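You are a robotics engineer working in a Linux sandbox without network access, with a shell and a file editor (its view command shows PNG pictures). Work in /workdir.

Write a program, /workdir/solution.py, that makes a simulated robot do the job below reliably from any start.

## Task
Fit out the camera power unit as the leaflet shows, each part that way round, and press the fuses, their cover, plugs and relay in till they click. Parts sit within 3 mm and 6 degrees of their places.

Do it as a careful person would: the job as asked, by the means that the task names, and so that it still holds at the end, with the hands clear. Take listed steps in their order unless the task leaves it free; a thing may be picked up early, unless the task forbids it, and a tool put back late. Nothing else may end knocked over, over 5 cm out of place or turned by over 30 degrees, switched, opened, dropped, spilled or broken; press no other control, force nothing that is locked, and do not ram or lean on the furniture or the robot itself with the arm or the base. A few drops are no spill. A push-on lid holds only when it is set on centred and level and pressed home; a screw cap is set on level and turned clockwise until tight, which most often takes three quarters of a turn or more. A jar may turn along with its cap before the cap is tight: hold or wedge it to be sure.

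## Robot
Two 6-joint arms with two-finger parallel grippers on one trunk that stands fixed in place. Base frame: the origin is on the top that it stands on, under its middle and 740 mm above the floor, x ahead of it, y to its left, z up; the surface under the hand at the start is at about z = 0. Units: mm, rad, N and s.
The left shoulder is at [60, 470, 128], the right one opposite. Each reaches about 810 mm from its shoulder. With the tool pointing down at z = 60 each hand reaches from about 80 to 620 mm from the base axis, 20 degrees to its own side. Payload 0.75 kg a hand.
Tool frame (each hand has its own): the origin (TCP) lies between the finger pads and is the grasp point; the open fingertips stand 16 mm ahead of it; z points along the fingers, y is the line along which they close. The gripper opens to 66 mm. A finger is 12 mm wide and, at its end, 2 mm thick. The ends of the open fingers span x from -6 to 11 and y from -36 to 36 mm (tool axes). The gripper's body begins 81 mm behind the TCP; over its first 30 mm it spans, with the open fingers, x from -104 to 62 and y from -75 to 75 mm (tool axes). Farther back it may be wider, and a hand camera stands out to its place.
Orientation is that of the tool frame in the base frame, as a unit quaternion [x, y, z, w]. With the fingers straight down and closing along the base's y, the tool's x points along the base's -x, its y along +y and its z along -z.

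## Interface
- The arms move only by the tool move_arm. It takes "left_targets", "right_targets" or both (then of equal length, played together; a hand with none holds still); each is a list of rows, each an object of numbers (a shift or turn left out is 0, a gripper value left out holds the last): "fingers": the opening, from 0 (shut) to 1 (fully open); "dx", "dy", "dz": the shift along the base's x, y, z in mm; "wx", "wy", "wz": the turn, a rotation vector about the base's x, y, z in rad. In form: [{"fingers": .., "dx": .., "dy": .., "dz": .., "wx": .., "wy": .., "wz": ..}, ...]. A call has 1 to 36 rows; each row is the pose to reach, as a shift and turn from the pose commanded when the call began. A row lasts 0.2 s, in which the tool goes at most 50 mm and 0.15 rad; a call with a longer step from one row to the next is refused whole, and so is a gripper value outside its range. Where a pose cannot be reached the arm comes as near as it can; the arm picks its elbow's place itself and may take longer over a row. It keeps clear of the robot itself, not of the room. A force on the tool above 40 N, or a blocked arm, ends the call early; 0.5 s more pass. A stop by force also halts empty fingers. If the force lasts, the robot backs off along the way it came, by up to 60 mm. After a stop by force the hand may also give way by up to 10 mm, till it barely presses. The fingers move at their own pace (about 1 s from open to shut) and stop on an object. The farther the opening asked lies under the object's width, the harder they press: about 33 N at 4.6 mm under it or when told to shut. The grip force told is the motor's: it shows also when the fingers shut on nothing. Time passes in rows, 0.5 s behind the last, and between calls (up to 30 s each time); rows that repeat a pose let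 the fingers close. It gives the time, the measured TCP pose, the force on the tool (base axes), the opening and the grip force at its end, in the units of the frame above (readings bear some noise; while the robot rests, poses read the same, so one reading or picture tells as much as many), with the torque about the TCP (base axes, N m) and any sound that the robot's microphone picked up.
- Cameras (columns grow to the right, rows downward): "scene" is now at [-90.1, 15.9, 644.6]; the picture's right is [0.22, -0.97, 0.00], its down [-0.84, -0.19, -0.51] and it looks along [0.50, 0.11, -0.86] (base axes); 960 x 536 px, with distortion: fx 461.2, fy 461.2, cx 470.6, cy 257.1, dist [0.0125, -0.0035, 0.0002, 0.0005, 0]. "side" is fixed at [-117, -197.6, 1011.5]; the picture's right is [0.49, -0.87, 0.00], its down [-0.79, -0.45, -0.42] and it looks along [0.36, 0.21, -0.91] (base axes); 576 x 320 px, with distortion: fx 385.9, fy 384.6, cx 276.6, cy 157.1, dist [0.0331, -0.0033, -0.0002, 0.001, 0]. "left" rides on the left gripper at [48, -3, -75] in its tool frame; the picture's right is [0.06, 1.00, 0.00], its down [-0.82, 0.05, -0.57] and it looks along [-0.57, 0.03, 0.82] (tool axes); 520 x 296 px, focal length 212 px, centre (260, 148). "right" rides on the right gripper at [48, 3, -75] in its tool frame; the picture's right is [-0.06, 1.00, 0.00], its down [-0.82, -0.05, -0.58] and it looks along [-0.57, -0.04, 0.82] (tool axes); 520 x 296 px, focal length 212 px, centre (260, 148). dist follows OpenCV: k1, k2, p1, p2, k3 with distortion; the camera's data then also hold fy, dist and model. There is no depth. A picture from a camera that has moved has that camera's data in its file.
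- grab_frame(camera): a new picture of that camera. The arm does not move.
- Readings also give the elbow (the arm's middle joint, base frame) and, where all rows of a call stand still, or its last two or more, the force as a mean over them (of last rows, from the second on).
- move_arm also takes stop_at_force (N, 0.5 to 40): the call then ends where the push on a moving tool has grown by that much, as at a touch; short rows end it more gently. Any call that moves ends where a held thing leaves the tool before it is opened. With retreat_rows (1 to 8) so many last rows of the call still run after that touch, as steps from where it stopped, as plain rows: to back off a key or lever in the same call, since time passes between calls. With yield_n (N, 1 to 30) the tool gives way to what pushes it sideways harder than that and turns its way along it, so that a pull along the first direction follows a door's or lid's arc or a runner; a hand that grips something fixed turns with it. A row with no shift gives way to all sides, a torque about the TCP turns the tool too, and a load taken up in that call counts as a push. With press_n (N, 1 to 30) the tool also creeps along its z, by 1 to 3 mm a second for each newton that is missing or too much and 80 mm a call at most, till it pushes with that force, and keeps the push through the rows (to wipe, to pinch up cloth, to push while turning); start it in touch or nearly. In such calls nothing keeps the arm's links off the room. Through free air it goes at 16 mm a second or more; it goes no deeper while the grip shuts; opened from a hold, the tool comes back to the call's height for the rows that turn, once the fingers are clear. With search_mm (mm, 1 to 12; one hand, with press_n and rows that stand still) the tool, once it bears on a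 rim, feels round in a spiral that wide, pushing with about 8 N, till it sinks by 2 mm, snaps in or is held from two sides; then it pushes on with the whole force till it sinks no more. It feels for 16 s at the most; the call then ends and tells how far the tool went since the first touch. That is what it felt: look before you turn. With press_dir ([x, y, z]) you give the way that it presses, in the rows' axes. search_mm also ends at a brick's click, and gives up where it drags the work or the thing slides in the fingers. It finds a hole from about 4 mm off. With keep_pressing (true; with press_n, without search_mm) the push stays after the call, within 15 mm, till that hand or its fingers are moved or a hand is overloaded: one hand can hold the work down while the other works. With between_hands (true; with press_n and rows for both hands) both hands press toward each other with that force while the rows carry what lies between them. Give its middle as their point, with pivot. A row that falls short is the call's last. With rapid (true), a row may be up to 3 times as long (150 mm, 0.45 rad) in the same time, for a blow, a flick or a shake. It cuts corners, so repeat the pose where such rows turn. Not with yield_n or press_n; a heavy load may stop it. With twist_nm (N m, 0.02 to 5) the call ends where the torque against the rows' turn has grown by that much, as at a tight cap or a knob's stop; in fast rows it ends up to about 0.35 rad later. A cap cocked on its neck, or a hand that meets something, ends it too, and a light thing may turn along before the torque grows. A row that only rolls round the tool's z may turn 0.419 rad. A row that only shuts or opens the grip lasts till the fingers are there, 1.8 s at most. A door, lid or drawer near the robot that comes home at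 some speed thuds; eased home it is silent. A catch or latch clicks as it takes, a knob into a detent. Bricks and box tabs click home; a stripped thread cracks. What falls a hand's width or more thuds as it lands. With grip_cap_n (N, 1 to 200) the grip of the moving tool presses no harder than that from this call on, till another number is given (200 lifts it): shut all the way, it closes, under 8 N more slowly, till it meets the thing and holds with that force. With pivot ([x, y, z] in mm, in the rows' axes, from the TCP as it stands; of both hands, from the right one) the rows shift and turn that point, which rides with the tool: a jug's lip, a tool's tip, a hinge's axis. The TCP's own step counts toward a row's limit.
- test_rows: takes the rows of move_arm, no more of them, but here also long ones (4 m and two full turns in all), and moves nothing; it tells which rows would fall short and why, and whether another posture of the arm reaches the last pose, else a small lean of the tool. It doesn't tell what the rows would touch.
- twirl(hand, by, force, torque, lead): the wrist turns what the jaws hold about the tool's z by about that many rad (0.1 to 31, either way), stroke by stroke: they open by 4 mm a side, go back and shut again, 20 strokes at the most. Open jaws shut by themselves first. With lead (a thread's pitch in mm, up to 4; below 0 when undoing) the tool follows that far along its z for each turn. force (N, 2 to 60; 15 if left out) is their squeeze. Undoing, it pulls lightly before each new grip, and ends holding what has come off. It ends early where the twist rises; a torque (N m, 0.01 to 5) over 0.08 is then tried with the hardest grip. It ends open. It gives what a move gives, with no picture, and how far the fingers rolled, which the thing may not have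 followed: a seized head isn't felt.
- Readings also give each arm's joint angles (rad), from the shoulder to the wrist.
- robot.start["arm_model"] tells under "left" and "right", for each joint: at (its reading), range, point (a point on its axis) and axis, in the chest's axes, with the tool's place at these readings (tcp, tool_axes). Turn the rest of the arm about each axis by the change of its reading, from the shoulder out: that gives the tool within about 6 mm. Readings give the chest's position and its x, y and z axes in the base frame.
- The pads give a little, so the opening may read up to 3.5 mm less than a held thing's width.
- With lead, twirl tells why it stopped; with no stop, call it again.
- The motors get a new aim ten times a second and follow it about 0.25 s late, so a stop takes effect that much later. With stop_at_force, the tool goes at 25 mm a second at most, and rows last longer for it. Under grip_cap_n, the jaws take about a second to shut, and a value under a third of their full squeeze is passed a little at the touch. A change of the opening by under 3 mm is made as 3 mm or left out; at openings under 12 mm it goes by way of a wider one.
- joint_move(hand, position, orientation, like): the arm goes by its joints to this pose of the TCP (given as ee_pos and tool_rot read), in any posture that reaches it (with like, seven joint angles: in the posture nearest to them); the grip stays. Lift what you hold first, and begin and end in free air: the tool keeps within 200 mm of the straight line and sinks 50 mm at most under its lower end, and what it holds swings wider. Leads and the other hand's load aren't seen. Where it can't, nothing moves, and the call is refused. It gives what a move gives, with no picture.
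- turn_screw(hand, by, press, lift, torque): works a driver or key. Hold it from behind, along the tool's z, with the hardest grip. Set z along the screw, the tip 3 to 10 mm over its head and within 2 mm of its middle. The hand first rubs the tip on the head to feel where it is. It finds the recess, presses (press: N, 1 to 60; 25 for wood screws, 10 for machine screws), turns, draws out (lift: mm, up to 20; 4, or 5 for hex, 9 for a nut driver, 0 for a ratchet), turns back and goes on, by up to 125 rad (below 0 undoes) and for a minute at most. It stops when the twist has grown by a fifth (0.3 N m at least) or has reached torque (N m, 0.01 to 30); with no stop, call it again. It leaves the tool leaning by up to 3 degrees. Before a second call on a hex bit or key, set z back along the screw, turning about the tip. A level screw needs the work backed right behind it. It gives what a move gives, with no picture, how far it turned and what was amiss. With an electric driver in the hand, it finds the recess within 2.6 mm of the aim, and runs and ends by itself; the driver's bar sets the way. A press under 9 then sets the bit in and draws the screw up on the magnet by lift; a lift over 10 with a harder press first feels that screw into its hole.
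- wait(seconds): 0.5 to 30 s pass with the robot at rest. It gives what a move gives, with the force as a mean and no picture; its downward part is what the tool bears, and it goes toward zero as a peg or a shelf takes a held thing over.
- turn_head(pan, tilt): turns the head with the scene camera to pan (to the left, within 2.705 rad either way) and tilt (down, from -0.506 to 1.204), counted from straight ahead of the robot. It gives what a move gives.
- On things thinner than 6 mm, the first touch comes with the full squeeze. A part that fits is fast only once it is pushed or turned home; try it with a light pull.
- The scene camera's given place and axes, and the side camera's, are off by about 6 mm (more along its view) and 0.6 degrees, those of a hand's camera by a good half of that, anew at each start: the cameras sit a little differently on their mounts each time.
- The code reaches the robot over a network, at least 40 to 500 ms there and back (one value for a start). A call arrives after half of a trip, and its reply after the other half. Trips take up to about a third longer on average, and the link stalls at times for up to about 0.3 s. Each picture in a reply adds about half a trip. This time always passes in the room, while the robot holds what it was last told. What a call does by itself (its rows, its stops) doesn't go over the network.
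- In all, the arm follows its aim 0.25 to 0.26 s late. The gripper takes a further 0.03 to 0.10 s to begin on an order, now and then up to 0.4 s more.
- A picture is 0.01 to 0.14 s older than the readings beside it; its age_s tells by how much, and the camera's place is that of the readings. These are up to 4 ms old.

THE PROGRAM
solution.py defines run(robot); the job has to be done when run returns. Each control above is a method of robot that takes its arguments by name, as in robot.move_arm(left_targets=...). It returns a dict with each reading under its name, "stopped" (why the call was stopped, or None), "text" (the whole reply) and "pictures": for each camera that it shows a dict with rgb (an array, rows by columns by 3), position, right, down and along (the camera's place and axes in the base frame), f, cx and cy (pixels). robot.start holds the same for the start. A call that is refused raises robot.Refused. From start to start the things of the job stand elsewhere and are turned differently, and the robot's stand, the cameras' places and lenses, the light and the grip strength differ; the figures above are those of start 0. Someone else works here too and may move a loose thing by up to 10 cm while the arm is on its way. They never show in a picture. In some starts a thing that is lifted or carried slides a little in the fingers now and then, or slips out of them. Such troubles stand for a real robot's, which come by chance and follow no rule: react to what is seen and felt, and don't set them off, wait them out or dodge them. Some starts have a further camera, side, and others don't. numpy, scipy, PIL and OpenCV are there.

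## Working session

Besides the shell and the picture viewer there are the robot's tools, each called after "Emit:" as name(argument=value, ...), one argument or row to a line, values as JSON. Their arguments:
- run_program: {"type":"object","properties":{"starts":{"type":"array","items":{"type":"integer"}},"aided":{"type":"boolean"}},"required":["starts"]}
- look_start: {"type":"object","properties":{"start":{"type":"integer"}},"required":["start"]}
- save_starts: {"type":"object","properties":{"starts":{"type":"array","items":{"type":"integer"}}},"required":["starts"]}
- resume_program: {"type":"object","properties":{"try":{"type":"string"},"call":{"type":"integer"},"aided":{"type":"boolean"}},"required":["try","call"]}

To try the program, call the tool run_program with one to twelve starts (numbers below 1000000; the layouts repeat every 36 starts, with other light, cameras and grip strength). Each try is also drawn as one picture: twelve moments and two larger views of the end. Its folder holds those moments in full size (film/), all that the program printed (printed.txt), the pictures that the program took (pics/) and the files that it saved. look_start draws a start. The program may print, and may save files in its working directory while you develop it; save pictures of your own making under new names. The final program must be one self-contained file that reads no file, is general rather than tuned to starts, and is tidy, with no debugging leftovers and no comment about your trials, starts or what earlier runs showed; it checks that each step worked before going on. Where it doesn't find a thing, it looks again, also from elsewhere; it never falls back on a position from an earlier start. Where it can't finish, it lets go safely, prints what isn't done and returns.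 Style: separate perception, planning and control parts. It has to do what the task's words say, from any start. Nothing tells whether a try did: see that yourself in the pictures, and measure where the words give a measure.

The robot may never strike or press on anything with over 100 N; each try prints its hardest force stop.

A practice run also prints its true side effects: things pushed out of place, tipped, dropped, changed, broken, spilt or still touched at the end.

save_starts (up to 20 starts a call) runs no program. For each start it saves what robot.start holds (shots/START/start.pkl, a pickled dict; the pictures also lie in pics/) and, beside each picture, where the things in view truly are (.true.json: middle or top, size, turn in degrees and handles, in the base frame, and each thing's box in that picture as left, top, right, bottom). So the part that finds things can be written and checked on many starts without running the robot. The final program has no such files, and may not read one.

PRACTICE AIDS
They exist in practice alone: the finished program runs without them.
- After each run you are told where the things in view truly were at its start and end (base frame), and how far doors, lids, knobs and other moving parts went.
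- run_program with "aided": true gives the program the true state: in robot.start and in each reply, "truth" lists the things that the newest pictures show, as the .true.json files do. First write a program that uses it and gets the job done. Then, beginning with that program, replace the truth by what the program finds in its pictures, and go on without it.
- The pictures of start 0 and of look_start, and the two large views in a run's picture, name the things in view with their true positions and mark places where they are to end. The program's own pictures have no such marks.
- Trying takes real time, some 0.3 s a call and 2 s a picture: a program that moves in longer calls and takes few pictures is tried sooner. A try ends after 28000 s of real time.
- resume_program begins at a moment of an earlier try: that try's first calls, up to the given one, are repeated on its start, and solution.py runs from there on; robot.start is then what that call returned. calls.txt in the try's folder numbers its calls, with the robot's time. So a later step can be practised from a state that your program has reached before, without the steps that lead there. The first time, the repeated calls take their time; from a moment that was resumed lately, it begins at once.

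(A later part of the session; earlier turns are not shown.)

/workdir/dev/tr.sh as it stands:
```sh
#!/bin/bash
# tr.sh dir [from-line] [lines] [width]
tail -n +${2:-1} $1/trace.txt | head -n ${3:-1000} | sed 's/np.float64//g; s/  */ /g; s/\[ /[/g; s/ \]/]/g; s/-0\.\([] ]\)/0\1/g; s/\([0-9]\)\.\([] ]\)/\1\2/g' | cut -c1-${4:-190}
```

```bash
cd /workdir; cat src/60_control.py src/50_planning.py
```

```text
# ======================================================================================
# Control
# ======================================================================================

class Trouble(Exception):
    """A step that did not work out."""


class NoWay(Trouble):
    """A move that was not begun, as no way was found for it."""


class Friction:
    """Each joint trails its command: it rests `sag` past it, less `play` in the way that it last moved."""

    DRIFT = np.array([0.0015, 0.006, 0.004, 0.003, 0.003, 0.002])
    NOISE = np.array([0.001, 0.0015, 0.0018, 0.003, 0.0025, 0.003])

    def __init__(self):
        self.state = np.c_[np.zeros(6), [0.003, 0.018, 0.008, 0.004, 0.005, 0.004]]
        self.doubt = np.array([np.diag([size, size / 2]) ** 2 for size in self.DRIFT])

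    @property
    def play(self):
        return self.state[:, 1]

    def sag(self, q):
        usual = np.array([0, -0.005, 0.006, 0, 0.001, 0]) + [0, 0.0032, 0, 0.022, 0.005, 0] * Kinematics.weight_torques(q)
        return usual + self.state[:, 0]

    def command(self, q, ways):
        return q - self.sag(q) + ways * self.play

    def forget(self, amount):
        self.doubt += np.array([np.diag([size, size / 5]) ** 2 for size in self.DRIFT * min(amount + 0.25, 1.5)])

    def learn(self, q, command, ways):
        misses = np.clip(command - self.command(q, ways), -0.03, 0.03)
        for joint in np.flatnonzero(ways):
            slope = np.array([1.0, -ways[joint]])
            gain = self.doubt[joint] @ slope / (slope @ self.doubt[joint] @ slope + self.NOISE[joint] ** 2)
            self.state[joint] -= gain * misses[joint]
            self.doubt[joint] -= np.outer(gain, slope @ self.doubt[joint])
        self.state[:, 1] = np.clip(self.play, 0.001, 0.03)


class Arm:
    """Moves one arm by its true pose, with the joints' friction made up for."""

    def __init__(self, robot, side):
        self.robot, self.side = robot, side
        self.kinematics, self.friction = Kinematics(side), Friction()
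        self.sounds = []
        self.note(robot.start)
        self.kinematics.note_camera(self.read_pose, robot.start["pictures"][side]["position"])
        self.aim, self.sure = self.read_pose, False

    def note(self, reply):
        trace_text(reply)  #dev
        self.reply = reply
        self.read_pose = make_pose(reply[f"{self.side}_ee_pos"], Rotation.from_quat(reply[f"{self.side}_tool_rot"]).as_matrix())
        self.q = self.kinematics.read_joints(self.read_pose)
        self.gap = reply[f"{self.side}_finger_gap"]
        self.force = np.array(reply[f"{self.side}_wrist_force"])
        self.listen(reply)

    def listen(self, reply):
        for line in reply.get("text", "").splitlines():
            if line.startswith("heard"):
                self.sounds += line.replace(",", " ").split()[1:]

    @property
    def pose(self):
        return self.kinematics.true_pose(self.q)

    def look(self, gap=None):
        """A picture from the hand, placed where the camera truly is, with the fingers hidden."""
        reply = self.robot.grab_frame(camera=self.side)
        self.listen(reply)
        picture = Picture.develop(reply["pictures"][self.side])
        self.q = self.kinematics.read_joints(picture.pose @ inverse(self.kinematics.read_mount))
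        picture.pose = self.pose @ self.kinematics.mount
        picture.hidden = finger_mask(picture, self.kinematics.mount, gap or self.gap)
        return picture

    def settle(self):
        """Gives the arm an absolute aim in free air, so that the aim is known again."""
        aim = self.kinematics.read_pose(self.friction.command(self.q, 0))
        try:
            self.note(self.robot.joint_move(hand=self.side, position=aim[:3, 3].tolist(),
                                            orientation=Rotation.from_matrix(aim[:3, :3]).as_quat().tolist()))
        except self.robot.Refused as refusal:
            trace("REFUSED", refusal)  #dev
            return
        self.aim, self.sure = aim, not self.reply["stopped"]

    def send(self, poses, gap=None, **options):
        """Plays aims as rows; False where the arm was stopped or fell short."""
        aims = [self.aim]
        for pose in poses:
            start, step = aims[-1], step_between(aims[-1], pose)
            parts = int(max(np.linalg.norm(step[:3]) / 48, np.linalg.norm(step[3:]) / 0.145)) + 1
            aims += [moved(start, step * (part + 1) / parts) for part in range(parts)]
        aims = aims[1:]
        while aims:
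            rows = []
            while aims and len(rows) < 36 and np.linalg.norm((step := step_between(self.aim, aims[0]))[3:]) < 2.8:
                last = aims.pop(0)
                rows.append(dict(zip(("dx", "dy", "dz", "wx", "wy", "wz"), step.round(5).tolist())))
                if gap is not None:
                    rows[-1]["fingers"] = float(np.clip(gap / FULL_GAP, 0, 1))
            self.note(self.robot.move_arm(**{f"{self.side}_targets": rows}, **options))
            self.aim = last
            if self.reply["stopped"] or "out of reach" in self.reply["text"]:
                self.aim, self.sure = self.read_pose, False
                return False
        return True

    def follow(self, path, gap=None, free=True):
        """Goes through the joint readings, a row each; a move through free air tells more about the friction."""
        anchor, ways, commands = self.q.copy(), np.zeros(6), []
        for q in path:
            moving = abs(q - anchor) > 0.001
            ways[moving], anchor[moving] = np.sign(q - anchor)[moving], q[moving]
            commands.append(self.friction.command(q, ways))
        self.friction.forget(abs(path[-1] - self.q).max())
        done = self.send([self.kinematics.read_pose(command) for command in commands + commands[-1:]], gap)
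        if done and free and self.sure:
            self.friction.learn(self.q, commands[-1], ways)
        return done

    def move(self, goal, speed=12.0, **options):
        """A short straight move; speed is per row."""
        path = straight_path(self.kinematics, self.pose, goal, speed)
        return path is not None and self.follow(path, **options)

    def push(self, pose, force):
        """Bears down with the fingertips, with about this force once the tool has come to the pose."""
        q = self.kinematics.true_joints(pose)
        torques = -force * self.kinematics.push_slopes(q, TIP)[2] / 1000
        aim = self.kinematics.read_pose(self.friction.command(q, np.clip(torques / 0.5, -1, 1)) + torques / STIFFNESS)
        return self.send([moved(self.aim, step_between(self.aim, aim) * share) for share in (0.5, 1, 1, 1)])

    def feel_in(self, force):
        """Feels round in a small spiral, with the held part on a rim, till the part sinks."""
        self.send([self.aim] * 2, press_n=force, search_mm=4, press_dir=[0, 0, -1])
        self.aim, self.sure = self.read_pose, False
        trace("  felt in", self.pose[:3, 3], self.force)  #dev
        self.settle()
        trace("  settled", self.pose[:3, 3], self.force)  #dev

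    def set_gap(self, gap):
        return self.send([self.aim], gap)

    def rise(self, height, speed=8.0):
        """Goes straight up, out of touch with anything."""
        goal = shift(z=height) @ self.pose
        for _ in range(3):
            self.move(goal, speed, free=False)
            if not self.sure:
                self.settle()
            if self.pose[2, 3] > goal[2, 3] - 5:
                break


@dataclass
class Hold:
    """A part in a hand. `grasp` is the tool's pose in the part's frame as it was taken, and `tool` as last seen."""
    arm: Arm
    part: Part
    grip: Grip
    origin: np.ndarray
    grasp: np.ndarray
    tool: np.ndarray
    loose: bool = False

    @property
    def pose(self):
        return self.arm.pose @ inverse(self.tool)

    def take_as_upside_down(self):
        over = half_turn(self.part.shape, 0)
        self.origin, self.grasp, self.tool = self.origin @ over, over @ self.grasp, over @ self.tool

    def firm(self):
        return abs(self.arm.gap + 1.5 - self.grip.width) < 3.5


class Cell:
    """Both arms, moved among what is known of the table. One works while the other waits at its side."""

    def __init__(self, robot, scene):
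        self.robot, self.scene = robot, scene
        self.arms = {side: Arm(robot, side) for side in ("left", "right")}
        self.planners = {side: Planner(arm.kinematics, scene) for side, arm in self.arms.items()}
        self.calibrated, self.parked, self.ways_back, self.sights = set(), set(), {}, []

    def travel(self, side, pose, gap=None, hold=None):
        self.park("right" if side == "left" else "left")
        self.parked.discard(side)
        self._go(self.arms[side], pose, gap, hold)

    def park(self, side):
        if side not in self.parked:
            self._go(self.arms[side], shift(300, 470 if side == "left" else -470, 250) @ DOWN, FULL_GAP)
            self.parked.add(side)

    def _go(self, arm, pose, gap, hold=None):
        balls, skip, speed = hand_balls(max(arm.gap, gap or 0)), [], 34.0
        if hold is not None:
            balls, skip, speed = np.vstack([balls, load_balls(hold.part.shape, hold.tool)]), [hold.part], 24.0
        if not arm.sure:
            arm.settle()
        planner, back = self.planners[arm.side], self.ways_back.get(arm.side, [])
        retreat = back if back and abs(back[0] - arm.q).max() < 0.1 and planner.clearance(back, balls, skip).min() > 0 else []
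        for first in ([], retreat) if retreat else ([],):
            for margin in (12.0, 5.0) if arm.side in self.calibrated else (28.0, 14.0):
                path = planner.route(first[-1] if first else arm.q, pose, balls, margin, speed, skip)
                if path is not None:
                    self.ways_back[arm.side] = path[::-1] + [first[-1] if first else arm.q]
                    if not arm.follow(first + path, gap):
                        planner.bumps += [arm.q] * ("blocked" in str(arm.reply["stopped"]))
                        raise Trouble("the arm was stopped on its way")
                    return
        raise NoWay("the arm has no free way")

    def survey(self, pan=0.1):
        """Takes a picture of the whole table from the head, with both arms out of the way."""
        for side in self.arms:
            self.park(side)
        self.robot.turn_head(pan=pan, tilt=0.98)
        self.scene.update(Picture.develop(self.robot.grab_frame(camera="scene")["pictures"]["scene"]))

    def view(self, side, point, distance, partners=(), skip=()):
        """A picture of a point from the hand, if possible from another side than its partners and any earlier ones."""
        planner, arm = self.planners[side], self.arms[side]
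        partners = [unit(picture.pose[:3, 3] - point) for picture in partners]
        earlier = [toward for other, toward in self.sights if np.linalg.norm(other - point) < 15]
        rings = (0, (-10, 0, 15), 14, 0), (35, (-10, 0, 15), 14, 0), (70, (-25, 0, 25, 45), 8, 2.5)
        options = [(view_cost(view, arm.q, partners, earlier) + cost, view) for farther, tilts, margin, cost in rings
                   for view in planner.views(point, distance + farther, tilts, margin, skip)]
        for _, view in sorted(options, key=lambda option: option[0])[:6]:
            with suppress(NoWay):
                self.travel(side, view.pose, FULL_GAP)
                self.sights.append((point, view.toward))
                return arm.look()
        raise Trouble("the hand's camera can't get a view")

    def calibrate(self, side):
        """Learns where a hand truly is, from pictures of the chassis; the left hand's findings set the frame."""
        if side in self.calibrated:
            return
        arm, chassis = self.arms[side], self.scene.chassis.pose
        views = [view for target in apply(chassis, [[-40, 60, 15], [-40, -60, 15], [30, 0, 15]]) for distance in (165, 230)
                 for view in self.planners[side].views(target, distance, (-25, 0, 25, 45), 24) if view.blocked > -4]
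        shots = []
        for view in spread_views(views, arm.q, 10):
            with suppress(NoWay):
                self.travel(side, view.pose, FULL_GAP)
                picture = arm.look()
                shots.append((arm.q, picture))
        found = shots and calibrate(arm.kinematics, shots, arm.gap, chassis, self.scene.seated())
        if not shots or found is None or np.linalg.norm((found - chassis)[:3, 3]) > 40:
            arm.kinematics.errors = Kinematics.USUAL_ERRORS
            for q, picture in shots: keep("cal " + side, picture, [("chassis", found)], q=q)  #dev
            raise Trouble("the hand's camera does not find the chassis")
        trace("calibrated", side, step_between(chassis, found))  #dev
        if side == "left":
            self.scene.anchor(found)
        else:
            arm.kinematics.move_foot(chassis @ inverse(found))
        self.calibrated.add(side)


# ======================================================================================
# Planning
# ======================================================================================

FINGER_SECTIONS = np.array([[0.0, -2.6, 9.4, 1.8], [3.4, -2.6, 9.4, 2.0], [36.0, -14.5, 15.3, 17.6],
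                            [52.0, -20.0, 22.0, 24.0], [71.0, -27.0, 30.0, 36.0], [97.0, -27.0, 30.0, 42.0]])
TIP_CORNERS = np.array([[-2.6, 0.0, 16.0], [9.4, 0.0, 16.0]])
TIP = TIP_CORNERS.mean(0)


def finger_balls():
    """Balls (x, y, z, radius) that cover a finger, with y counted from its pad."""
    balls = []
    for back in (0, 3, 6, 9.5, 14, 19, 25, 33, 43, 55, 68, 83):
        low, high, thick = (np.interp(back, FINGER_SECTIONS[:, 0], column) for column in FINGER_SECTIONS.T[1:])
        balls += [(x, y, 16 - back, 0.06 * back) for x in np.linspace(low, high, 3) for y in (0, thick)]
    return np.array(balls)


def housing_balls():
    balls = [(0, 0, z, 38) for z in (-135, -165, -200)]
    for low, high in (((-22, -75, -111), (22, 75, -81)), ((-104, -21, -135), (-60, 21, -92)), ((26, -18, -100), (62, 18, -66))):
        axes = [np.linspace(start, end, int((end - start) / 19) + 2) for start, end in zip(low, high)]
        balls += [(*point, 4) for point in np.stack(np.meshgrid(*axes), -1).reshape(-1, 3)]
    return np.array(balls)


FINGER_BALLS, HOUSING_BALLS = finger_balls(), housing_balls()


def hand_balls(gap):
    fingers = FINGER_BALLS + [0, gap / 2, 0, 0]
    return np.vstack([fingers, fingers * [1, -1, 1, 1], HOUSING_BALLS])


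def load_balls(shape, grip):
    """Balls that cover a held part, in the tool's frame."""
    axes = [np.linspace(low, high, int((high - low) / 14) + 2) for low, high in shape.bounds.T]
    points = apply(inverse(grip), np.stack(np.meshgrid(*axes), -1).reshape(-1, 3))
    return np.c_[points, np.ones(len(points))]


def clearances(things, points, radii):
    """How far each ball keeps off the things, up to 30 mm."""
    least = np.full(len(points), 30.0)
    low, high = points.min(0) - 80, points.max(0) + 80
    for thing in things:
        corners = apply(thing.pose, thing.shape.corners)
        if np.all(corners.max(0) > low) and np.all(corners.min(0) < high):
            local, bounds = apply(inverse(thing.pose), points), thing.shape.bounds
            near = np.flatnonzero(np.maximum(bounds[0] - local, local - bounds[1]).max(1) - radii < 30 + thing.doubt)
            least[near] = np.minimum(least[near], thing.shape.distances(local[near]) - radii[near] - thing.doubt)
    return least


def strain(q):
    """A cost of a posture: it grows toward the joints' limits and a straight wrist or elbow, and is infinite beyond."""
    if q is None or q[4] < 0.25 or q[2] < 0.72 or np.any(abs(q - JOINT_LIMITS.mean(1)) > np.ptp(JOINT_LIMITS, axis=1) / 2 - 0.05):
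        return np.inf
    excesses = 0.7 - q[4], 1.0 - q[2], q[2] - 2.6, abs(q[0]) - 2.1, abs(q[5]) - 2.7
    return np.maximum(0, excesses) @ (3, 2, 2, 2, 2)


def straight_path(kinematics, start, end, speed):
    """The joint readings along a straight move that starts and ends slowly; None where the arm can't follow."""
    step = step_between(start, end)
    rows = int(1.5 * max(np.linalg.norm(step[:3]), 300 * np.linalg.norm(step[3:])) / speed) + 1
    path = [kinematics.true_joints(moved(start, step * share)) for share in eased(rows)]
    if any(q is None for q in path) or (rows > 1 and abs(np.diff(path, axis=0)).max() > 0.6):
        return None
    return path


class Planner:
    """Finds postures and ways for one arm among the things on the table."""

    def __init__(self, kinematics, scene):
        self.kinematics, self.scene, self.bumps = kinematics, scene, []

    def clearance(self, path, balls, skip=()):
        """For each posture, how far the arm and these balls on its tool keep off the things, the table and itself.

        The robot keeps clear of its post and of the arm's foot by its own readings, so there the hand counts where it is read.
        A posture in which the arm has met something unseen counts as blocked.
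        """
        things = self.scene.things(skip)
        points, own = [], []
        for q in path:
            frames = self.kinematics.frames(q)
            shoulder, elbow, wrist = frames[1][:3, 3], frames[2][:3, 3], frames[3][:3, 3]
            hand = apply(self.kinematics.true_pose(q), balls[:, :3])
            bend = apply(frames[1], UPPER_ARM * [0, 0, 1])
            points.append(np.vstack([hand, np.linspace(elbow, wrist, 7), np.linspace(bend, shoulder, 6)[:3]]))
            read = apply(frames[-1], balls[:, :3])
            upper_arm = np.linalg.norm(hand[:, None] - np.linspace(elbow, shoulder, 8)[2:], axis=2).min(1) - 48
            foot = np.maximum(np.linalg.norm((read - shoulder)[:, :2], axis=1) - 117, read[:, 2] - 86)
            post = clearances(self.scene.fixtures[:1], read, balls[:, 3]).min() - 2
            bumps = [120 * abs(q - bump).max() - 8 for bump in self.bumps]
            own.append(min((np.minimum(upper_arm, foot) - balls[:, 3]).min(), post, *bumps))
        points, radii = np.vstack(points), np.tile(np.r_[balls[:, 3], 45, np.full(6, 34), 45, 38, 34], len(path))
        least = np.minimum(clearances(things, points, radii), np.where(radii < 0.7, points[:, 2] + 4, points[:, 2] - radii))
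        return np.minimum(least.reshape(len(path), -1).min(1), own)

    def posture(self, pose):
        q = self.kinematics.true_joints(pose)
        return q if strain(q) < np.inf else None

    def room_at(self, poses, gap, skip=()):
        """The least clearance of the hand at these poses; minus infinity where one is out of reach."""
        path = [self.posture(pose) for pose in poses]
        return -np.inf if any(q is None for q in path) else self.clearance(path, hand_balls(gap), skip).min()

    def _swing(self, start, end, speed):
        """From joints to joints, without sinking under the heights at the ends."""
        ends = self.kinematics.true_pose(start), self.kinematics.true_pose(end)
        rows = int(1.5 * max(np.linalg.norm(ends[1][:3, 3] - ends[0][:3, 3]), 300 * abs(end - start).max()) / speed) + 1
        path = []
        for share in eased(rows):
            q = start + (end - start) * share
            pose = self.kinematics.true_pose(q)
            level = self.posture(shift(z=ends[0][2, 3] * (1 - share) + ends[1][2, 3] * share - pose[2, 3]) @ pose)
            path.append(q if level is None or abs(level - q).max() > 0.5 else level)
        return path

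    def _raised(self, pose, height):
        """The pose raised to a height, and drawn in where that would stretch the arm so that its friction reads as a push."""
        wrist, lift = pose[:3, 3] - HAND * pose[:3, 2] - self.kinematics.foot[:3, 3], max(0, height - pose[2, 3])
        reach = np.sqrt(max(np.linalg.norm(wrist), EASY_REACH) ** 2 - (wrist[2] + lift) ** 2)
        return shift(*unit(wrist[:2]) * min(0, reach - np.linalg.norm(wrist[:2])), lift) @ pose

    def _ways(self, start, goal, speed):
        ends = self.kinematics.true_pose(start), self.kinematics.true_pose(goal)
        middle = (start + goal) / 2
        vias = [np.r_[middle[0] + aside, shoulder, elbow, 0, 1.5, middle[5]]
                for aside in (0, -0.35, 0.35) for shoulder, elbow in ((-0.1, 1.7), (-0.2, 1.3), (0.2, 1.1))]
        for via in [None] + vias:
            for height in (0, 50, 70, 90, 115, 150, 200, 260):
                tops = [self._raised(pose, height) for pose in ends]
                up = straight_path(self.kinematics, ends[0], tops[0], 0.7 * speed)
                down = straight_path(self.kinematics, tops[1], ends[1], 0.6 * speed)
                over = self.posture(tops[1])
                if up is not None and down is not None and over is not None:
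                    stops = [up[-1], over] if via is None else [up[-1], via, over]
                    yield up + [q for pair in zip(stops, stops[1:]) for q in self._swing(*pair, speed)] + down

    def route(self, start, pose, balls, margin, speed, skip=()):
        """The lowest way to a pose that keeps the margin, but for near its ends; None if there is none."""
        goal = self.posture(pose)
        if goal is None:
            return None
        at_ends = self.clearance([start, goal], balls, skip)
        for path in self._ways(start, goal, speed):
            fine = [q for before, after in zip([start] + path, path) for q in ((before + after) / 2, after)]
            tips = np.array([self.kinematics.true_pose(q)[:3, 3] for q in [start] + fine])
            gone = np.cumsum(np.linalg.norm(np.diff(tips, axis=0), axis=1))
            needed = np.minimum(np.minimum(at_ends[0] + 0.1 * gone, at_ends[1] + 0.1 * (gone[-1] - gone)) - 1.5, margin)
            if all(np.all(self.clearance(fine[first::4], balls, skip) >= needed[first::4]) for first in range(min(4, len(fine)))):
                return path
        return None

    def views(self, point, distance, tilts, margin, skip=()):
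        """Poses from which the camera sees a point past the fingers, with their joint readings."""
        mount = self.kinematics.mount
        sight = mount[:3, 3] + mount[:3, :3] @ unit(np.array([0, -0.08, 1.0])) * distance
        things, found = self.scene.things(skip), []
        for yaw in np.arange(12) * 30 * DEG:
            for tilt in tilts:
                pose = shift(*point) @ turn(2, yaw) @ turn(1, tilt * DEG) @ DOWN @ shift(*-sight)
                q = self.posture(pose)
                if q is not None and self.clearance([q], hand_balls(FULL_GAP))[0] > margin:
                    ray = np.linspace(point, apply(pose, mount[:3, 3]), 16)[1:]
                    found.append(View(pose, q, unit(ray[-1] - point), min(0, clearances(things, ray, np.full(15, 8.0)).min())))
        return found


@dataclass
class View:
    pose: np.ndarray
    q: np.ndarray
    toward: np.ndarray
    blocked: float


def view_cost(view, q, partners, earlier):
    """Least for a view with nothing in the way, near the present posture, well apart from its partners and not had before."""
    alike = max((view.toward @ toward for toward in partners), default=0.0)
    repeats = sum(max(0, 20 * (view.toward @ toward - 0.95)) for toward in earlier)
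    return strain(view.q) - 0.3 * view.blocked + 0.4 * abs(view.q - q).max() + 12 * max(0, alike - 0.72) + 2 * repeats


def spread_views(views, q, count):
    """So many views that differ most in their joints, in an order that keeps the ways short."""
    if not views:
        return []
    weights = np.array([3.0, 2.5, 2.5, 1.0, 1.3, 0.6])
    chosen = [min(views, key=lambda view: abs(view.q - q).max())]
    while len(chosen) < min(count, len(views)):
        chosen.append(max(views, key=lambda view: min(np.linalg.norm((view.q - other.q) * weights) for other in chosen)
                          - strain(view.q)))
    order = [chosen.pop(0)]
    while chosen:
        order.append(chosen.pop(int(np.argmin([abs(view.q - order[-1].q).max() for view in chosen]))))
    return order
```

```bash
cd /workdir; for s in 114 115 118 121; do echo "== $s"; dev/tr.sh runs/039_start$s 1 4000 130 | grep 'TROUBLE\|DROP\|FAILED\|SLID\|LOOSE\|VERDICT\|stopped in\| lost\|shove \|pop\|CHECKPOINT fit' | grep -v 'since the first touch'; done
```

```text
== 114
 136 42 6 DROP supply [50.7 70.3 79.2]
 136 42 6 TROUBLE test drop
 138 44 6 lost [359.6 164.6 81.3] False
 364 100 22 DROP battery [54.7 -58 70.5]
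 364 100 22 TROUBLE test drop
 366 102 22 lost [359.1 36 67] True
1063 408 91 DROP fuse cover [38.6 97.5 75.6]
1063 408 91 TROUBLE test drop
1065 410 91 lost [347.7 192.2 76] False
1162 441 100 TROUBLE something is in its way
1385 523 121 TROUBLE the arm has no free way
1613 622 146 DROP plug [-86 82.1 52.7]
1613 622 146 TROUBLE test drop
1614 624 146 lost [225.7 175.6 56.6] False
1815 715 168 DROP plug [-65.9 57 54.8]
1815 715 168 TROUBLE test drop
1816 717 168 lost [244.1 148.8 59.3] True
1832 725 170 TROUBLE it is not in its seat
2059 834 200 DROP plug [-78.7 27.7 53.8]
2059 834 200 TROUBLE test drop
2061 836 200 lost [230.6 123.2 55.4] False
2105 856 206 TROUBLE the fingers do not get down beside it
2158 875 212 TROUBLE the fingers do not get down beside it
2194 889 217 shove plug left [-0.7 -54 0] cost 6.47 [0 0 -1]
2251 915 221 TROUBLE the fingers did not shut on it as they should
2312 937 227 TROUBLE the fingers did not shut on it as they should
2391 958 235 shove plug left [0.1 -34 0] cost 4.03 [0 0 -1]
2461 983 239 TROUBLE the fingers did not shut on it as they should
2518 1004 245 TROUBLE the fingers did not shut on it as they should
2588 1024 253 shove plug left [0.1 19 0] cost 1.21 [0 0 -1]
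2652 1049 257 TROUBLE the fingers did not shut on it as they should
2739 1078 266 TROUBLE the fingers did not shut on it as they should
2779 1091 271 shove plug left [-0.1 19 0] cost 2.34 [0 0 -1]
2848 1116 275 TROUBLE the fingers did not shut on it as they should
2897 1137 281 TROUBLE the fingers did not shut on it as they should
2930 1149 286 shove plug left [0.2 -19 0] cost 2.36 [0 0 -1]
2983 1172 290 TROUBLE the fingers did not shut on it as they should
2983 1172 290 FAILED plug
3078 1219 303 DROP plug [-79.4 -10.8 75.7]
3078 1219 303 TROUBLE test drop
3080 1221 303 lost [229.8 83.8 73.8] False
3537 1342 331 VERDICT BAD 1: plug [0 -34 0] y0 t0
== 115
 163 44 6 DROP supply [-100.2 62.2 203]
 163 44 6 TROUBLE test drop
 165 46 6 lost [215.9 163.7 203.4] False
 325 73 13 held 51.8 SLID [4.8 0.1 4.6 0.1 -1.7 -0.1] ev 0.69
 358 83 17 TROUBLE it is not where it seemed to be
 444 95 22 TROUBLE it is not where it seemed to be
 488 100 24 TROUBLE the hand's camera can't get a view
 522 104 26 TROUBLE the hand's camera can't get a view
 999 186 52 TROUBLE it is nowhere to be seen
1079 197 57 TROUBLE it is not where it seemed to be
1344 274 78 held 51.5 SLID [-0.7 0.1 7 -0.3 -2.1 -0.3] ev 0.58
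1409 297 85 DROP battery [51.8 -54.3 92.7]
1409 297 85 TROUBLE test drop
1411 299 85 lost [367.5 47.2 90.7] True
1427 306 87 TROUBLE it is not in its seat
1675 399 111 DROP purple fuse [-92.7 48.3 51.2]
1675 399 111 TROUBLE test drop
1676 401 111 lost [223.1 150.6 51.2] False
1732 420 117 TROUBLE the fingers do not get down beside it
1783 438 123 TROUBLE the fingers do not get down beside it
1828 452 128 shove purple fuse left [0.9 -104 0] cost 6.53 [0 0 -1]
2088 594 161 DROP pink fuse [-76.8 30.1 52.5]
2088 594 161 TROUBLE test drop
2089 596 161 lost [239 131.4 52.5] False
2130 614 167 TROUBLE the fingers do not get down beside it
2172 631 173 TROUBLE the fingers do not get down beside it
2210 645 178 shove pink fuse left [-2.5 -53.9 0] cost 4.98 [0 0 -1]
2247 666 182 TROUBLE the fingers do not get down beside it
2298 683 188 TROUBLE the fingers do not get down beside it
2338 695 193 shove pink fuse left [-0.7 -19 0] cost 4.18 [0 0 -1]
2394 716 197 TROUBLE the fingers do not get down beside it
2453 735 203 TROUBLE the fingers do not get down beside it
2498 748 208 shove pink fuse left [-0.4 34 0] cost 4.48 [0 0 -1]
2545 767 212 TROUBLE the fingers do not get down beside it
2591 786 218 TROUBLE the fingers do not get down beside it
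2628 800 223 shove pink fuse left [0.2 -34 0] cost 5.16 [0 0 -1]
2677 820 227 TROUBLE the fingers do not get down beside it
2730 840 233 TROUBLE the fingers do not get down beside it
2773 854 238 shove pink fuse left [-2.8 18.8 0] cost 7.73 [0 0 -1]
2827 875 242 TROUBLE the fingers do not get down beside it
2827 875 242 FAILED pink fuse
3792 1205 319 DROP plug [-66 57.2 70.5]
3792 1205 319 TROUBLE test drop
3794 1207 319 lost [250.6 157 71.7] True
3815 1215 321 TROUBLE it is not in its seat
4403 1475 381 VERDICT BAD 1: pink fuse [-70 -6 -10] y71 t90
== 118
 140 41 6 DROP supply [93.5 117.4 78.1]
 140 41 6 TROUBLE test drop
 142 43 6 lost [412.1 219.4 77.6] False
 574 178 38 DROP purple fuse [-26 84.4 54.4]
 574 178 38 TROUBLE test drop
 575 180 38 lost [292 185.9 56.5] False
 810 269 67 TROUBLE it is not where it seemed to be
1017 334 90 DROP pink fuse [-16.6 56.7 55]
1017 334 90 TROUBLE test drop
1019 336 90 lost [301 157.5 55.4] True
1157 390 103 DROP orange fuse [-88.4 -19.4 51.2]
1157 390 103 TROUBLE test drop
1159 392 103 lost [230.3 81.4 52.8] False
1373 477 124 held 17.8 LOOSE [0.2 -0.1 0.1 0 0.2 -0.1] ev 0.1
1378 479 125 held 17.8 LOOSE [-0.1 -0.1 -0.1 0.1 -0.3 -0.2] ev 0.06
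1378 479 126 TROUBLE it has moved in the fingers
1393 483 126 held 17.8 LOOSE [-1.3 -0.1 -0.7 0 0.4 -0.1] ev 0.13
1761 651 167 DROP fuse cover [-15.6 39.9 96.1]
1761 651 167 TROUBLE test drop
1763 653 167 lost [302.2 140.3 94.9] True
1784 659 168 TROUBLE the arm has no free way
1801 662 169 TROUBLE the arm has no free way
1818 665 170 TROUBLE the arm has no free way
1835 668 171 TROUBLE the arm has no free way
1856 671 172 TROUBLE the arm has no free way
1872 674 173 TROUBLE the arm has no free way
1887 677 174 TROUBLE the arm has no free way
1906 680 175 TROUBLE the arm has no free way
1925 683 176 TROUBLE the arm has no free way
1942 686 177 TROUBLE the arm has no free way
1959 689 178 TROUBLE the arm has no free way
1959 689 178 FAILED fuse cover
2039 727 188 DROP plug [-65.8 91 57]
2039 727 188 TROUBLE test drop
2040 729 188 lost [253.1 190.8 58.3] True
2060 738 190 TROUBLE it is not in its seat
2106 754 196 TROUBLE the fingers do not get down beside it
2247 816 212 TROUBLE the arm has no free way
2259 817 212 TROUBLE the arm has no free way
2264 817 212 TROUBLE the arm has no free way
2268 817 212 TROUBLE the arm has no free way
2271 817 212 TROUBLE the arm has no free way
2275 817 212 TROUBLE the arm has no free way
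2279 817 212 TROUBLE the arm has no free way
2282 817 212 TROUBLE the arm has no free way
2286 817 212 TROUBLE the arm has no free way
2286 817 212 FAILED plug
2290 817 212 TROUBLE the arm has no free way
2294 817 212 TROUBLE the arm has no free way
2299 817 212 TROUBLE the arm has no free way
2302 817 212 TROUBLE the arm has no free way
2306 817 212 TROUBLE the arm has no free way
2309 817 212 TROUBLE the arm has no free way
2318 817 212 TROUBLE the arm has no free way
2323 817 212 TROUBLE the arm has no free way
2327 817 212 TROUBLE the arm has no free way
2330 817 212 TROUBLE the arm has no free way
2335 817 212 TROUBLE the arm has no free way
2339 817 212 TROUBLE the arm has no free way
2339 817 212 FAILED plug
2342 817 212 TROUBLE the arm has no free way
2346 817 212 TROUBLE the arm has no free way
2351 817 212 TROUBLE the arm has no free way
2355 817 212 TROUBLE the arm has no free way
2360 817 212 TROUBLE the arm has no free way
2363 817 212 TROUBLE the arm has no free way
2367 817 212 TROUBLE the arm has no free way
2375 817 212 TROUBLE the arm has no free way
2379 817 212 TROUBLE the arm has no free way
2383 817 212 TROUBLE the arm has no free way
2387 817 212 TROUBLE the arm has no free way
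2392 817 212 TROUBLE the arm has no free way
2392 817 212 FAILED plug
2396 817 212 TROUBLE the arm has no free way
2400 817 212 TROUBLE the arm has no free way
2405 817 212 TROUBLE the arm has no free way
2411 817 212 TROUBLE the arm has no free way
2417 817 212 TROUBLE the arm has no free way
2422 817 212 TROUBLE the arm has no free way
2426 817 212 TROUBLE the arm has no free way
2429 817 212 TROUBLE the arm has no free way
2433 817 212 TROUBLE the arm has no free way
2437 817 212 TROUBLE the arm has no free way
2441 817 212 TROUBLE the arm has no free way
2446 817 212 TROUBLE the arm has no free way
2446 817 212 FAILED plug
2452 817 212 TROUBLE the arm has no free way
2456 817 212 TROUBLE the arm has no free way
2461 817 212 TROUBLE the arm has no free way
2467 817 212 TROUBLE the arm has no free way
2473 817 212 TROUBLE the arm has no free way
2477 817 212 TROUBLE the arm has no free way
2481 817 212 TROUBLE the arm has no free way
2485 817 212 TROUBLE the arm has no free way
2489 817 212 TROUBLE the arm has no free way
2493 817 212 TROUBLE the arm has no free way
2497 817 212 TROUBLE the arm has no free way
2501 817 212 TROUBLE the arm has no free way
2501 817 212 FAILED relay
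2505 817 212 TROUBLE the arm has no free way
2508 817 212 TROUBLE the arm has no free way
2513 817 212 TROUBLE the arm has no free way
2517 817 212 TROUBLE the arm has no free way
2522 817 212 TROUBLE the arm has no free way
2531 817 212 TROUBLE the arm has no free way
2536 817 212 TROUBLE the arm has no free way
2539 817 212 TROUBLE the arm has no free way
2543 817 212 TROUBLE the arm has no free way
2547 817 212 TROUBLE the arm has no free way
2551 817 212 TROUBLE the arm has no free way
2554 817 212 TROUBLE the arm has no free way
2579 819 212 VERDICT BAD 4: plug [1 34 0] y0 t0; plug [1 68 0] y0 t0; plug [1 102 0] y0 t0
== 121
 156 42 6 DROP supply [-76.4 30.1 150]
 156 42 6 TROUBLE test drop
 158 44 6 lost [232.5 130 153] False
 410 100 22 DROP battery [53.7 -55.6 95.8]
 410 100 22 TROUBLE test drop
 412 102 22 lost [360.6 41.9 95.7] True
 499 140 30 TROUBLE it did not sit right
 568 176 37 held 42.7 LOOSE [-0.2 0 -0.8 -0.2 -0.1 -1.2] ev 0.21
 575 179 38 TROUBLE it did not sit right
 928 317 67 DROP pink fuse [-39.2 39.7 55]
 928 317 67 TROUBLE test drop
 930 319 67 lost [270.3 138.8 55.9] False
1472 545 123 DROP fuse cover [43.9 114.6 76.2]
1472 545 123 TROUBLE test drop
1473 547 123 lost [353 212.2 75.8] False
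1562 578 132 TROUBLE something is in its way
1967 728 167 DROP plug [-66.1 91 55.2]
1967 728 167 TROUBLE test drop
1969 730 167 lost [244.8 187.6 58.4] True
1988 738 169 TROUBLE it is not in its seat
2215 845 197 DROP plug [-90 48.2 52.5]
2215 845 197 TROUBLE test drop
2217 847 197 lost [220.5 147.5 53.8] False
2278 871 203 TROUBLE the fingers did not shut on it as they should
2317 884 208 TROUBLE it is not where it seemed to be
2357 897 213 TROUBLE it is not where it seemed to be
2392 908 218 TROUBLE it is not where it seemed to be
2435 920 223 TROUBLE it is not where it seemed to be
2477 933 228 TROUBLE it is not where it seemed to be
2512 944 233 TROUBLE it is not where it seemed to be
2896 1105 274 TEXT heard: pop
2989 1150 285 DROP relay [0.1 76.6 91.1]
2989 1150 285 TROUBLE test drop
2990 1152 285 lost [313.3 177.6 92.6] False
3130 1208 297 VERDICT BAD 1: plug [0 34 0] y-1 t0
```

```bash
cd /workdir; dev/tr.sh runs/039_start118 1 4000 170 | awk '$2>=645 && $2<=665' | head -40; echo ...; dev/tr.sh runs/039_start118 1 4000 170 | awk '$2>=686 && $2<=817' | head -90; ls runs/039_start118/keep | grep state
```

```text
1749 646 166 down -0.7 [-0.1 0.1 -0.4 0.1 0 0] [4.9 -1.8 6.6]
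1751 647 166 shut 32.9 [-0.4 0 -1 0.1 -0.1 0]
1754 649 166 held 32.9 [-0.5 0 -0.1 -0.1 0.2 0.1] ev 0.65
1761 651 167 DROP fuse cover [-15.6 39.9 96.1]
1761 651 167 TROUBLE test drop
1763 653 167 lost [302.2 140.3 94.9] True
1775 659 168 chassis from the head 0.93 203 [-0.4 0 0 0 0 0]
1776 659 168 spotted plug 95 (370 -237) rela 94 (482 18) plug 91 (397 -63) plug 88 (115 75) plug 77 (89 -24)
1776 659 168 CHECKPOINT 659 fit fuse cover
1784 659 168 TROUBLE the arm has no free way
1791 662 169 chassis from the head 0.93 200 [0 0 0 0 0 0]
1793 662 169 spotted plug 95 (370 -237) rela 94 (482 18) plug 91 (397 -63) plug 89 (115 74) plug 78 (89 -24)
1793 662 169 CHECKPOINT 662 fit fuse cover
1801 662 169 TROUBLE the arm has no free way
1809 665 170 chassis from the head 0.93 200 [0 0 0 0 0 0]
1810 665 170 spotted plug 95 (370 -237) rela 94 (482 18) plug 92 (397 -63) plug 89 (115 75) plug 78 (89 -24)
1810 665 170 CHECKPOINT 665 fit fuse cover
1818 665 170 TROUBLE the arm has no free way
...
1931 686 177 chassis from the head 0.93 201 [0 0 0 0 0 0]
1934 686 177 spotted plug 95 (370 -237) rela 94 (482 18) plug 92 (397 -63) plug 88 (115 74) plug 76 (89 -24)
1934 686 177 CHECKPOINT 686 fit fuse cover
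1942 686 177 TROUBLE the arm has no free way
1950 689 178 chassis from the head 0.94 202 [0 0.1 0 0 0 0]
1951 689 178 spotted plug 95 (370 -237) rela 94 (482 18) plug 91 (397 -63) plug 89 (115 75) plug 77 (89 -24)
1951 689 178 CHECKPOINT 689 fit fuse cover
1959 689 178 TROUBLE the arm has no free way
1959 689 178 FAILED fuse cover
1959 689 178 CHECKPOINT 689 fit plug
1967 692 179 chassis from the head 0.93 201 [0 -0.1 0 0 0 0]
1968 692 179 spotted plug 95 (370 -237) rela 94 (482 18) plug 91 (397 -63) plug 88 (115 74) plug 77 (89 -24)
1979 696 179 located plug score 1.47 lead 0.36 tint 0.92 0.89 50 [370.3 -237.2 5.9] [-1 0 0] was [370.4 -237.8 6]
1979 696 181 neighbour 0.86 163 [-0.7 0.6 -0.4 0 -0.1 0.1]
1980 696 181 pick plug right cost 0.6 gap 29.5 depth 10.5 width 15.5 [0 0 -1] staged
1988 699 181 above 1.0 [-0.2 0.2 -0.2 -0.2 0.2 0.2] ev 0.77
1991 702 182 down -0.7 [0.9 0 -1 -0.1 0.1 -0.2] [1.5 1.4 5.8]
1992 703 182 shut 14.6 [-0.1 0.3 -1.6 -0.1 0.1 -0.2]
1994 705 182 held 14.6 [0.1 0 -0.2 -0.2 -0.6 0.4] ev 0.55
2000 707 183 held 14.6 [0.3 0.2 -0.3 -0.1 -0.5 -0.1] ev 0.56
2021 716 184 located plug score 1.36 lead 0.39 tint 0.94 0.99 66 [161.4 -60 6.9] [-1 0 0] was [160 -60 6]
2021 716 186 pick plug left cost 0.6 gap 29.5 depth 10.5 width 15.5 [-0.6 -0.4 -0.7] 
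2025 718 186 above 0.94 [-0.1 0.2 -0.3 0.6 0.2 0.3] ev 0.73
2027 721 187 down -0.7 [0.5 -1.3 0.8 -0.3 -0.3 0.1] [0.7 -1.1 5.9]
2028 722 187 shut 14.6 [-0.2 -1.2 -0.7 -0.1 0.1 0.2]
2030 724 187 held 14.4 [-0.9 0 -0.3 0 0 -0.1] ev 0.55
2039 727 188 DROP plug [-65.8 91 57]
2039 727 188 TROUBLE test drop
2040 729 188 lost [253.1 190.8 58.3] True
2049 735 189 chassis from the head 0.93 183 [0 0 0 0 0 0]
2050 735 189 spotted rela 94 (482 18) plug 91 (397 -63) plug 88 (115 75) plug 78 (89 -24)
2050 735 189 CHECKPOINT 735 fit plug
2060 738 189 chassis 0.94 68 [0.6 -0.1 0.9 0 -0.1 0.1]
2060 738 189 inspect plug [1.2 -0.9 1.9 -0.7 0.1 -0.9] ev [11 12 10 6] TRUE [2 18 -1.1] y-91 t139
2060 738 190 TROUBLE it is not in its seat
2070 742 191 chassis from the head 0.93 202 [-1 0.1 0 0 0 0]
2071 742 191 spotted rela 94 (482 18) plug 91 (397 -63) plug 88 (115 75) plug 77 (89 -24)
2071 742 191 arrivals [254.9 213.1 18] last seen [253.9 190.8 26.7]
2071 742 191 CHECKPOINT 742 fit plug
2074 744 192 chassis from the head 0.92 197 [0 -0.1 0 0 0 0]
2076 744 192 spotted rela 94 (482 18) plug 91 (397 -63) plug 88 (115 75) plug 77 (89 -24)
2076 744 192 arrivals [254.8 213 18] last seen [253.9 190.8 26.7]
2093 750 192 fallen plug score 0.47 tint 0.82 [254.4 210.5 23] [0 -0.6 -0.8] was [254.8 213 18]
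2093 750 195 neighbour 0.81 445 [0.8 0.2 -1.2 0.1 0 0]
2095 750 195 pick plug left cost 9.91 gap 20.5 depth 10.5 width 15.5 [0.8 0.4 -0.5] staged
2104 752 195 above 0.86 [0.1 0.1 0.1 0.7 0.4 -0.1] ev 0.62
2106 754 196 down 2.5 [3 -7.3 8.6 -0.9 -1.1 -0.5] [1.9 -10.8 12.7]
2106 754 196 TROUBLE the fingers do not get down beside it
2114 758 197 chassis from the head 0.93 187 [-0.2 0 0 0 0 0]
2115 758 197 spotted rela 94 (482 18) plug 92 (397 -63) plug 89 (115 75) plug 77 (89 -24)
2115 758 197 arrivals [255.4 214.6 17] last seen [254.4 210.5 23]
2115 758 197 CHECKPOINT 758 fit plug
2118 760 198 chassis from the head 0.92 184 [0 0 0 0 0 0]
2119 760 198 spotted rela 94 (482 18) plug 91 (397 -63) plug 89 (115 75) plug 77 (89 -24)
2119 760 198 arrivals [255.4 214.6 17] last seen [254.4 210.5 23]
2141 767 198 fallen plug score 0.59 tint 0.83 [254.4 210.2 22.8] [0 0.7 -0.7] was [255.4 214.6 17]
2141 767 201 neighbour 0.85 422 [-0.1 -0.1 -0.3 0 0.5 -0.1]
2141 767 201 pick plug left cost 2.7 gap 26.0 depth 10.5 width 12.0 [0 -0.7 -0.7] staged
2149 770 201 above 0.88 [-0.6 -0.1 0.4 -0.1 0.1 0.2] ev 0.61
2151 773 202 down -0.7 [-0.9 -0.7 -0.7 0.1 0.2 0.1] [-4.9 4.7 5.3]
2153 774 202 shut 11.2 [-0.7 -0.9 -0.9 0.1 0.1 0]
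2155 776 202 held 11.2 [0 -0.4 -0.4 0 -0.2 0.1] ev 0.41
2165 779 203 held 11.2 [0.2 0.1 0.1 -0.2 0.2 0.2] ev 0.5
2189 792 204 fallen plug score 1.02 tint 0.76 [160.8 -59 8.1] [0 1 0] was [160 -60 7.8]
2189 792 207 pick plug left cost 1.75 gap 26.0 depth 10.5 width 12.0 [-0.3 -0.6 -0.7] 
2198 795 207 above 0.9 [-0.2 0.1 -0.2 0 0 -0.1] ev 0.76
2201 798 208 down -0.7 [0.6 0 0.1 0.1 0 0.4] [2.6 -3.7 6.4]
2201 799 208 shut 11.3 [0 0.3 -0.5 -0.2 0.1 0.2]
2203 801 208 held 11.3 [-0.7 -0.1 0.8 0 0.5 0] ev 0.6
2219 803 209 CHECKPOINT 803 insert plug
2220 804 209 held 11.2 [0.1 -0.3 0.2 0.1 0.2 0.1] ev 0.5
2220 804 210 chassis 0.84 108 [-0.7 0.1 -0.4 0.1 0.4 0]
2220 804 210 off seat [-0.5 -1.2 18.7 -0.1 -0.4 0.3] [1.8 0.2 6] TRUE [-1 -1 18.9] y-89 t1
2221 806 210 held 11.2 [0.1 -0.3 0.1 0.1 0.2 0.1] ev 0.53
2221 806 211 chassis 0.86 107 [-0.1 0.2 -0.1 0 0.1 0]
2221 806 211 off seat [-0.4 -0.3 13.8 0.3 -0.1 0.1] [-8.4 3.6 3.9] TRUE [-1 0 13.9] y-89 t1
2222 807 211 lined up 3 [-0.2 -0.4 10.9 0 0.1 0]
2227 810 211 lowered 0.5 [0.8 -0.4 5.5 -0.5 -0.2 0] [-0.7 11.5 18.7]
2232 811 211 TEXT the left tool went since the first touch: [-0.4, 0.1, -6.5] | heard: snap | stopped in row 2 (left hand): it sank and bears again, or is held from two s
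2232 811 211 felt in [252.1 206.6 37.5] [-1.9 2.6 1.4]
2233 812 211 settled [252.5 207.1 37.5] [-0.4 -7.5 -6.3]
2233 813 211 held 11.2 [0 0.1 0.2 0 -0.1 -0.1] ev 0.52
2233 813 212 chassis 0.82 98 [0.2 0.4 -0.3 0 0.1 -0.1]
2233 813 212 off seat [-0.1 -0.7 -0.9 -0.8 -0.8 -0.2] [-0.4 -7.5 -6.3] TRUE [1 0 -0.1] y-90 t0
2247 816 212 TROUBLE the arm has no free way
2259 817 212 TROUBLE the arm has no free way
2264 817 212 TROUBLE the arm has no free way
2268 817 212 TROUBLE the arm has no free way
2271 817 212 TROUBLE the arm has no free way
2275 817 212 TROUBLE the arm has no free way
state_0.pkl
state_114.pkl
state_185.pkl
state_203.pkl
state_231.pkl
state_273.pkl
state_341.pkl
state_353.pkl
state_397.pkl
state_441.pkl
state_478.pkl
state_48.pkl
state_491.pkl
state_532.pkl
state_560.pkl
state_605.pkl
state_634.pkl
state_659.pkl
state_66.pkl
state_662.pkl
state_665.pkl
state_668.pkl
state_671.pkl
state_674.pkl
state_677.pkl
state_680.pkl
state_683.pkl
state_686.pkl
state_689.pkl
state_735.pkl
state_742.pkl
state_758.pkl
state_803.pkl
state_81.pkl
state_817.pkl
state_99.pkl
```

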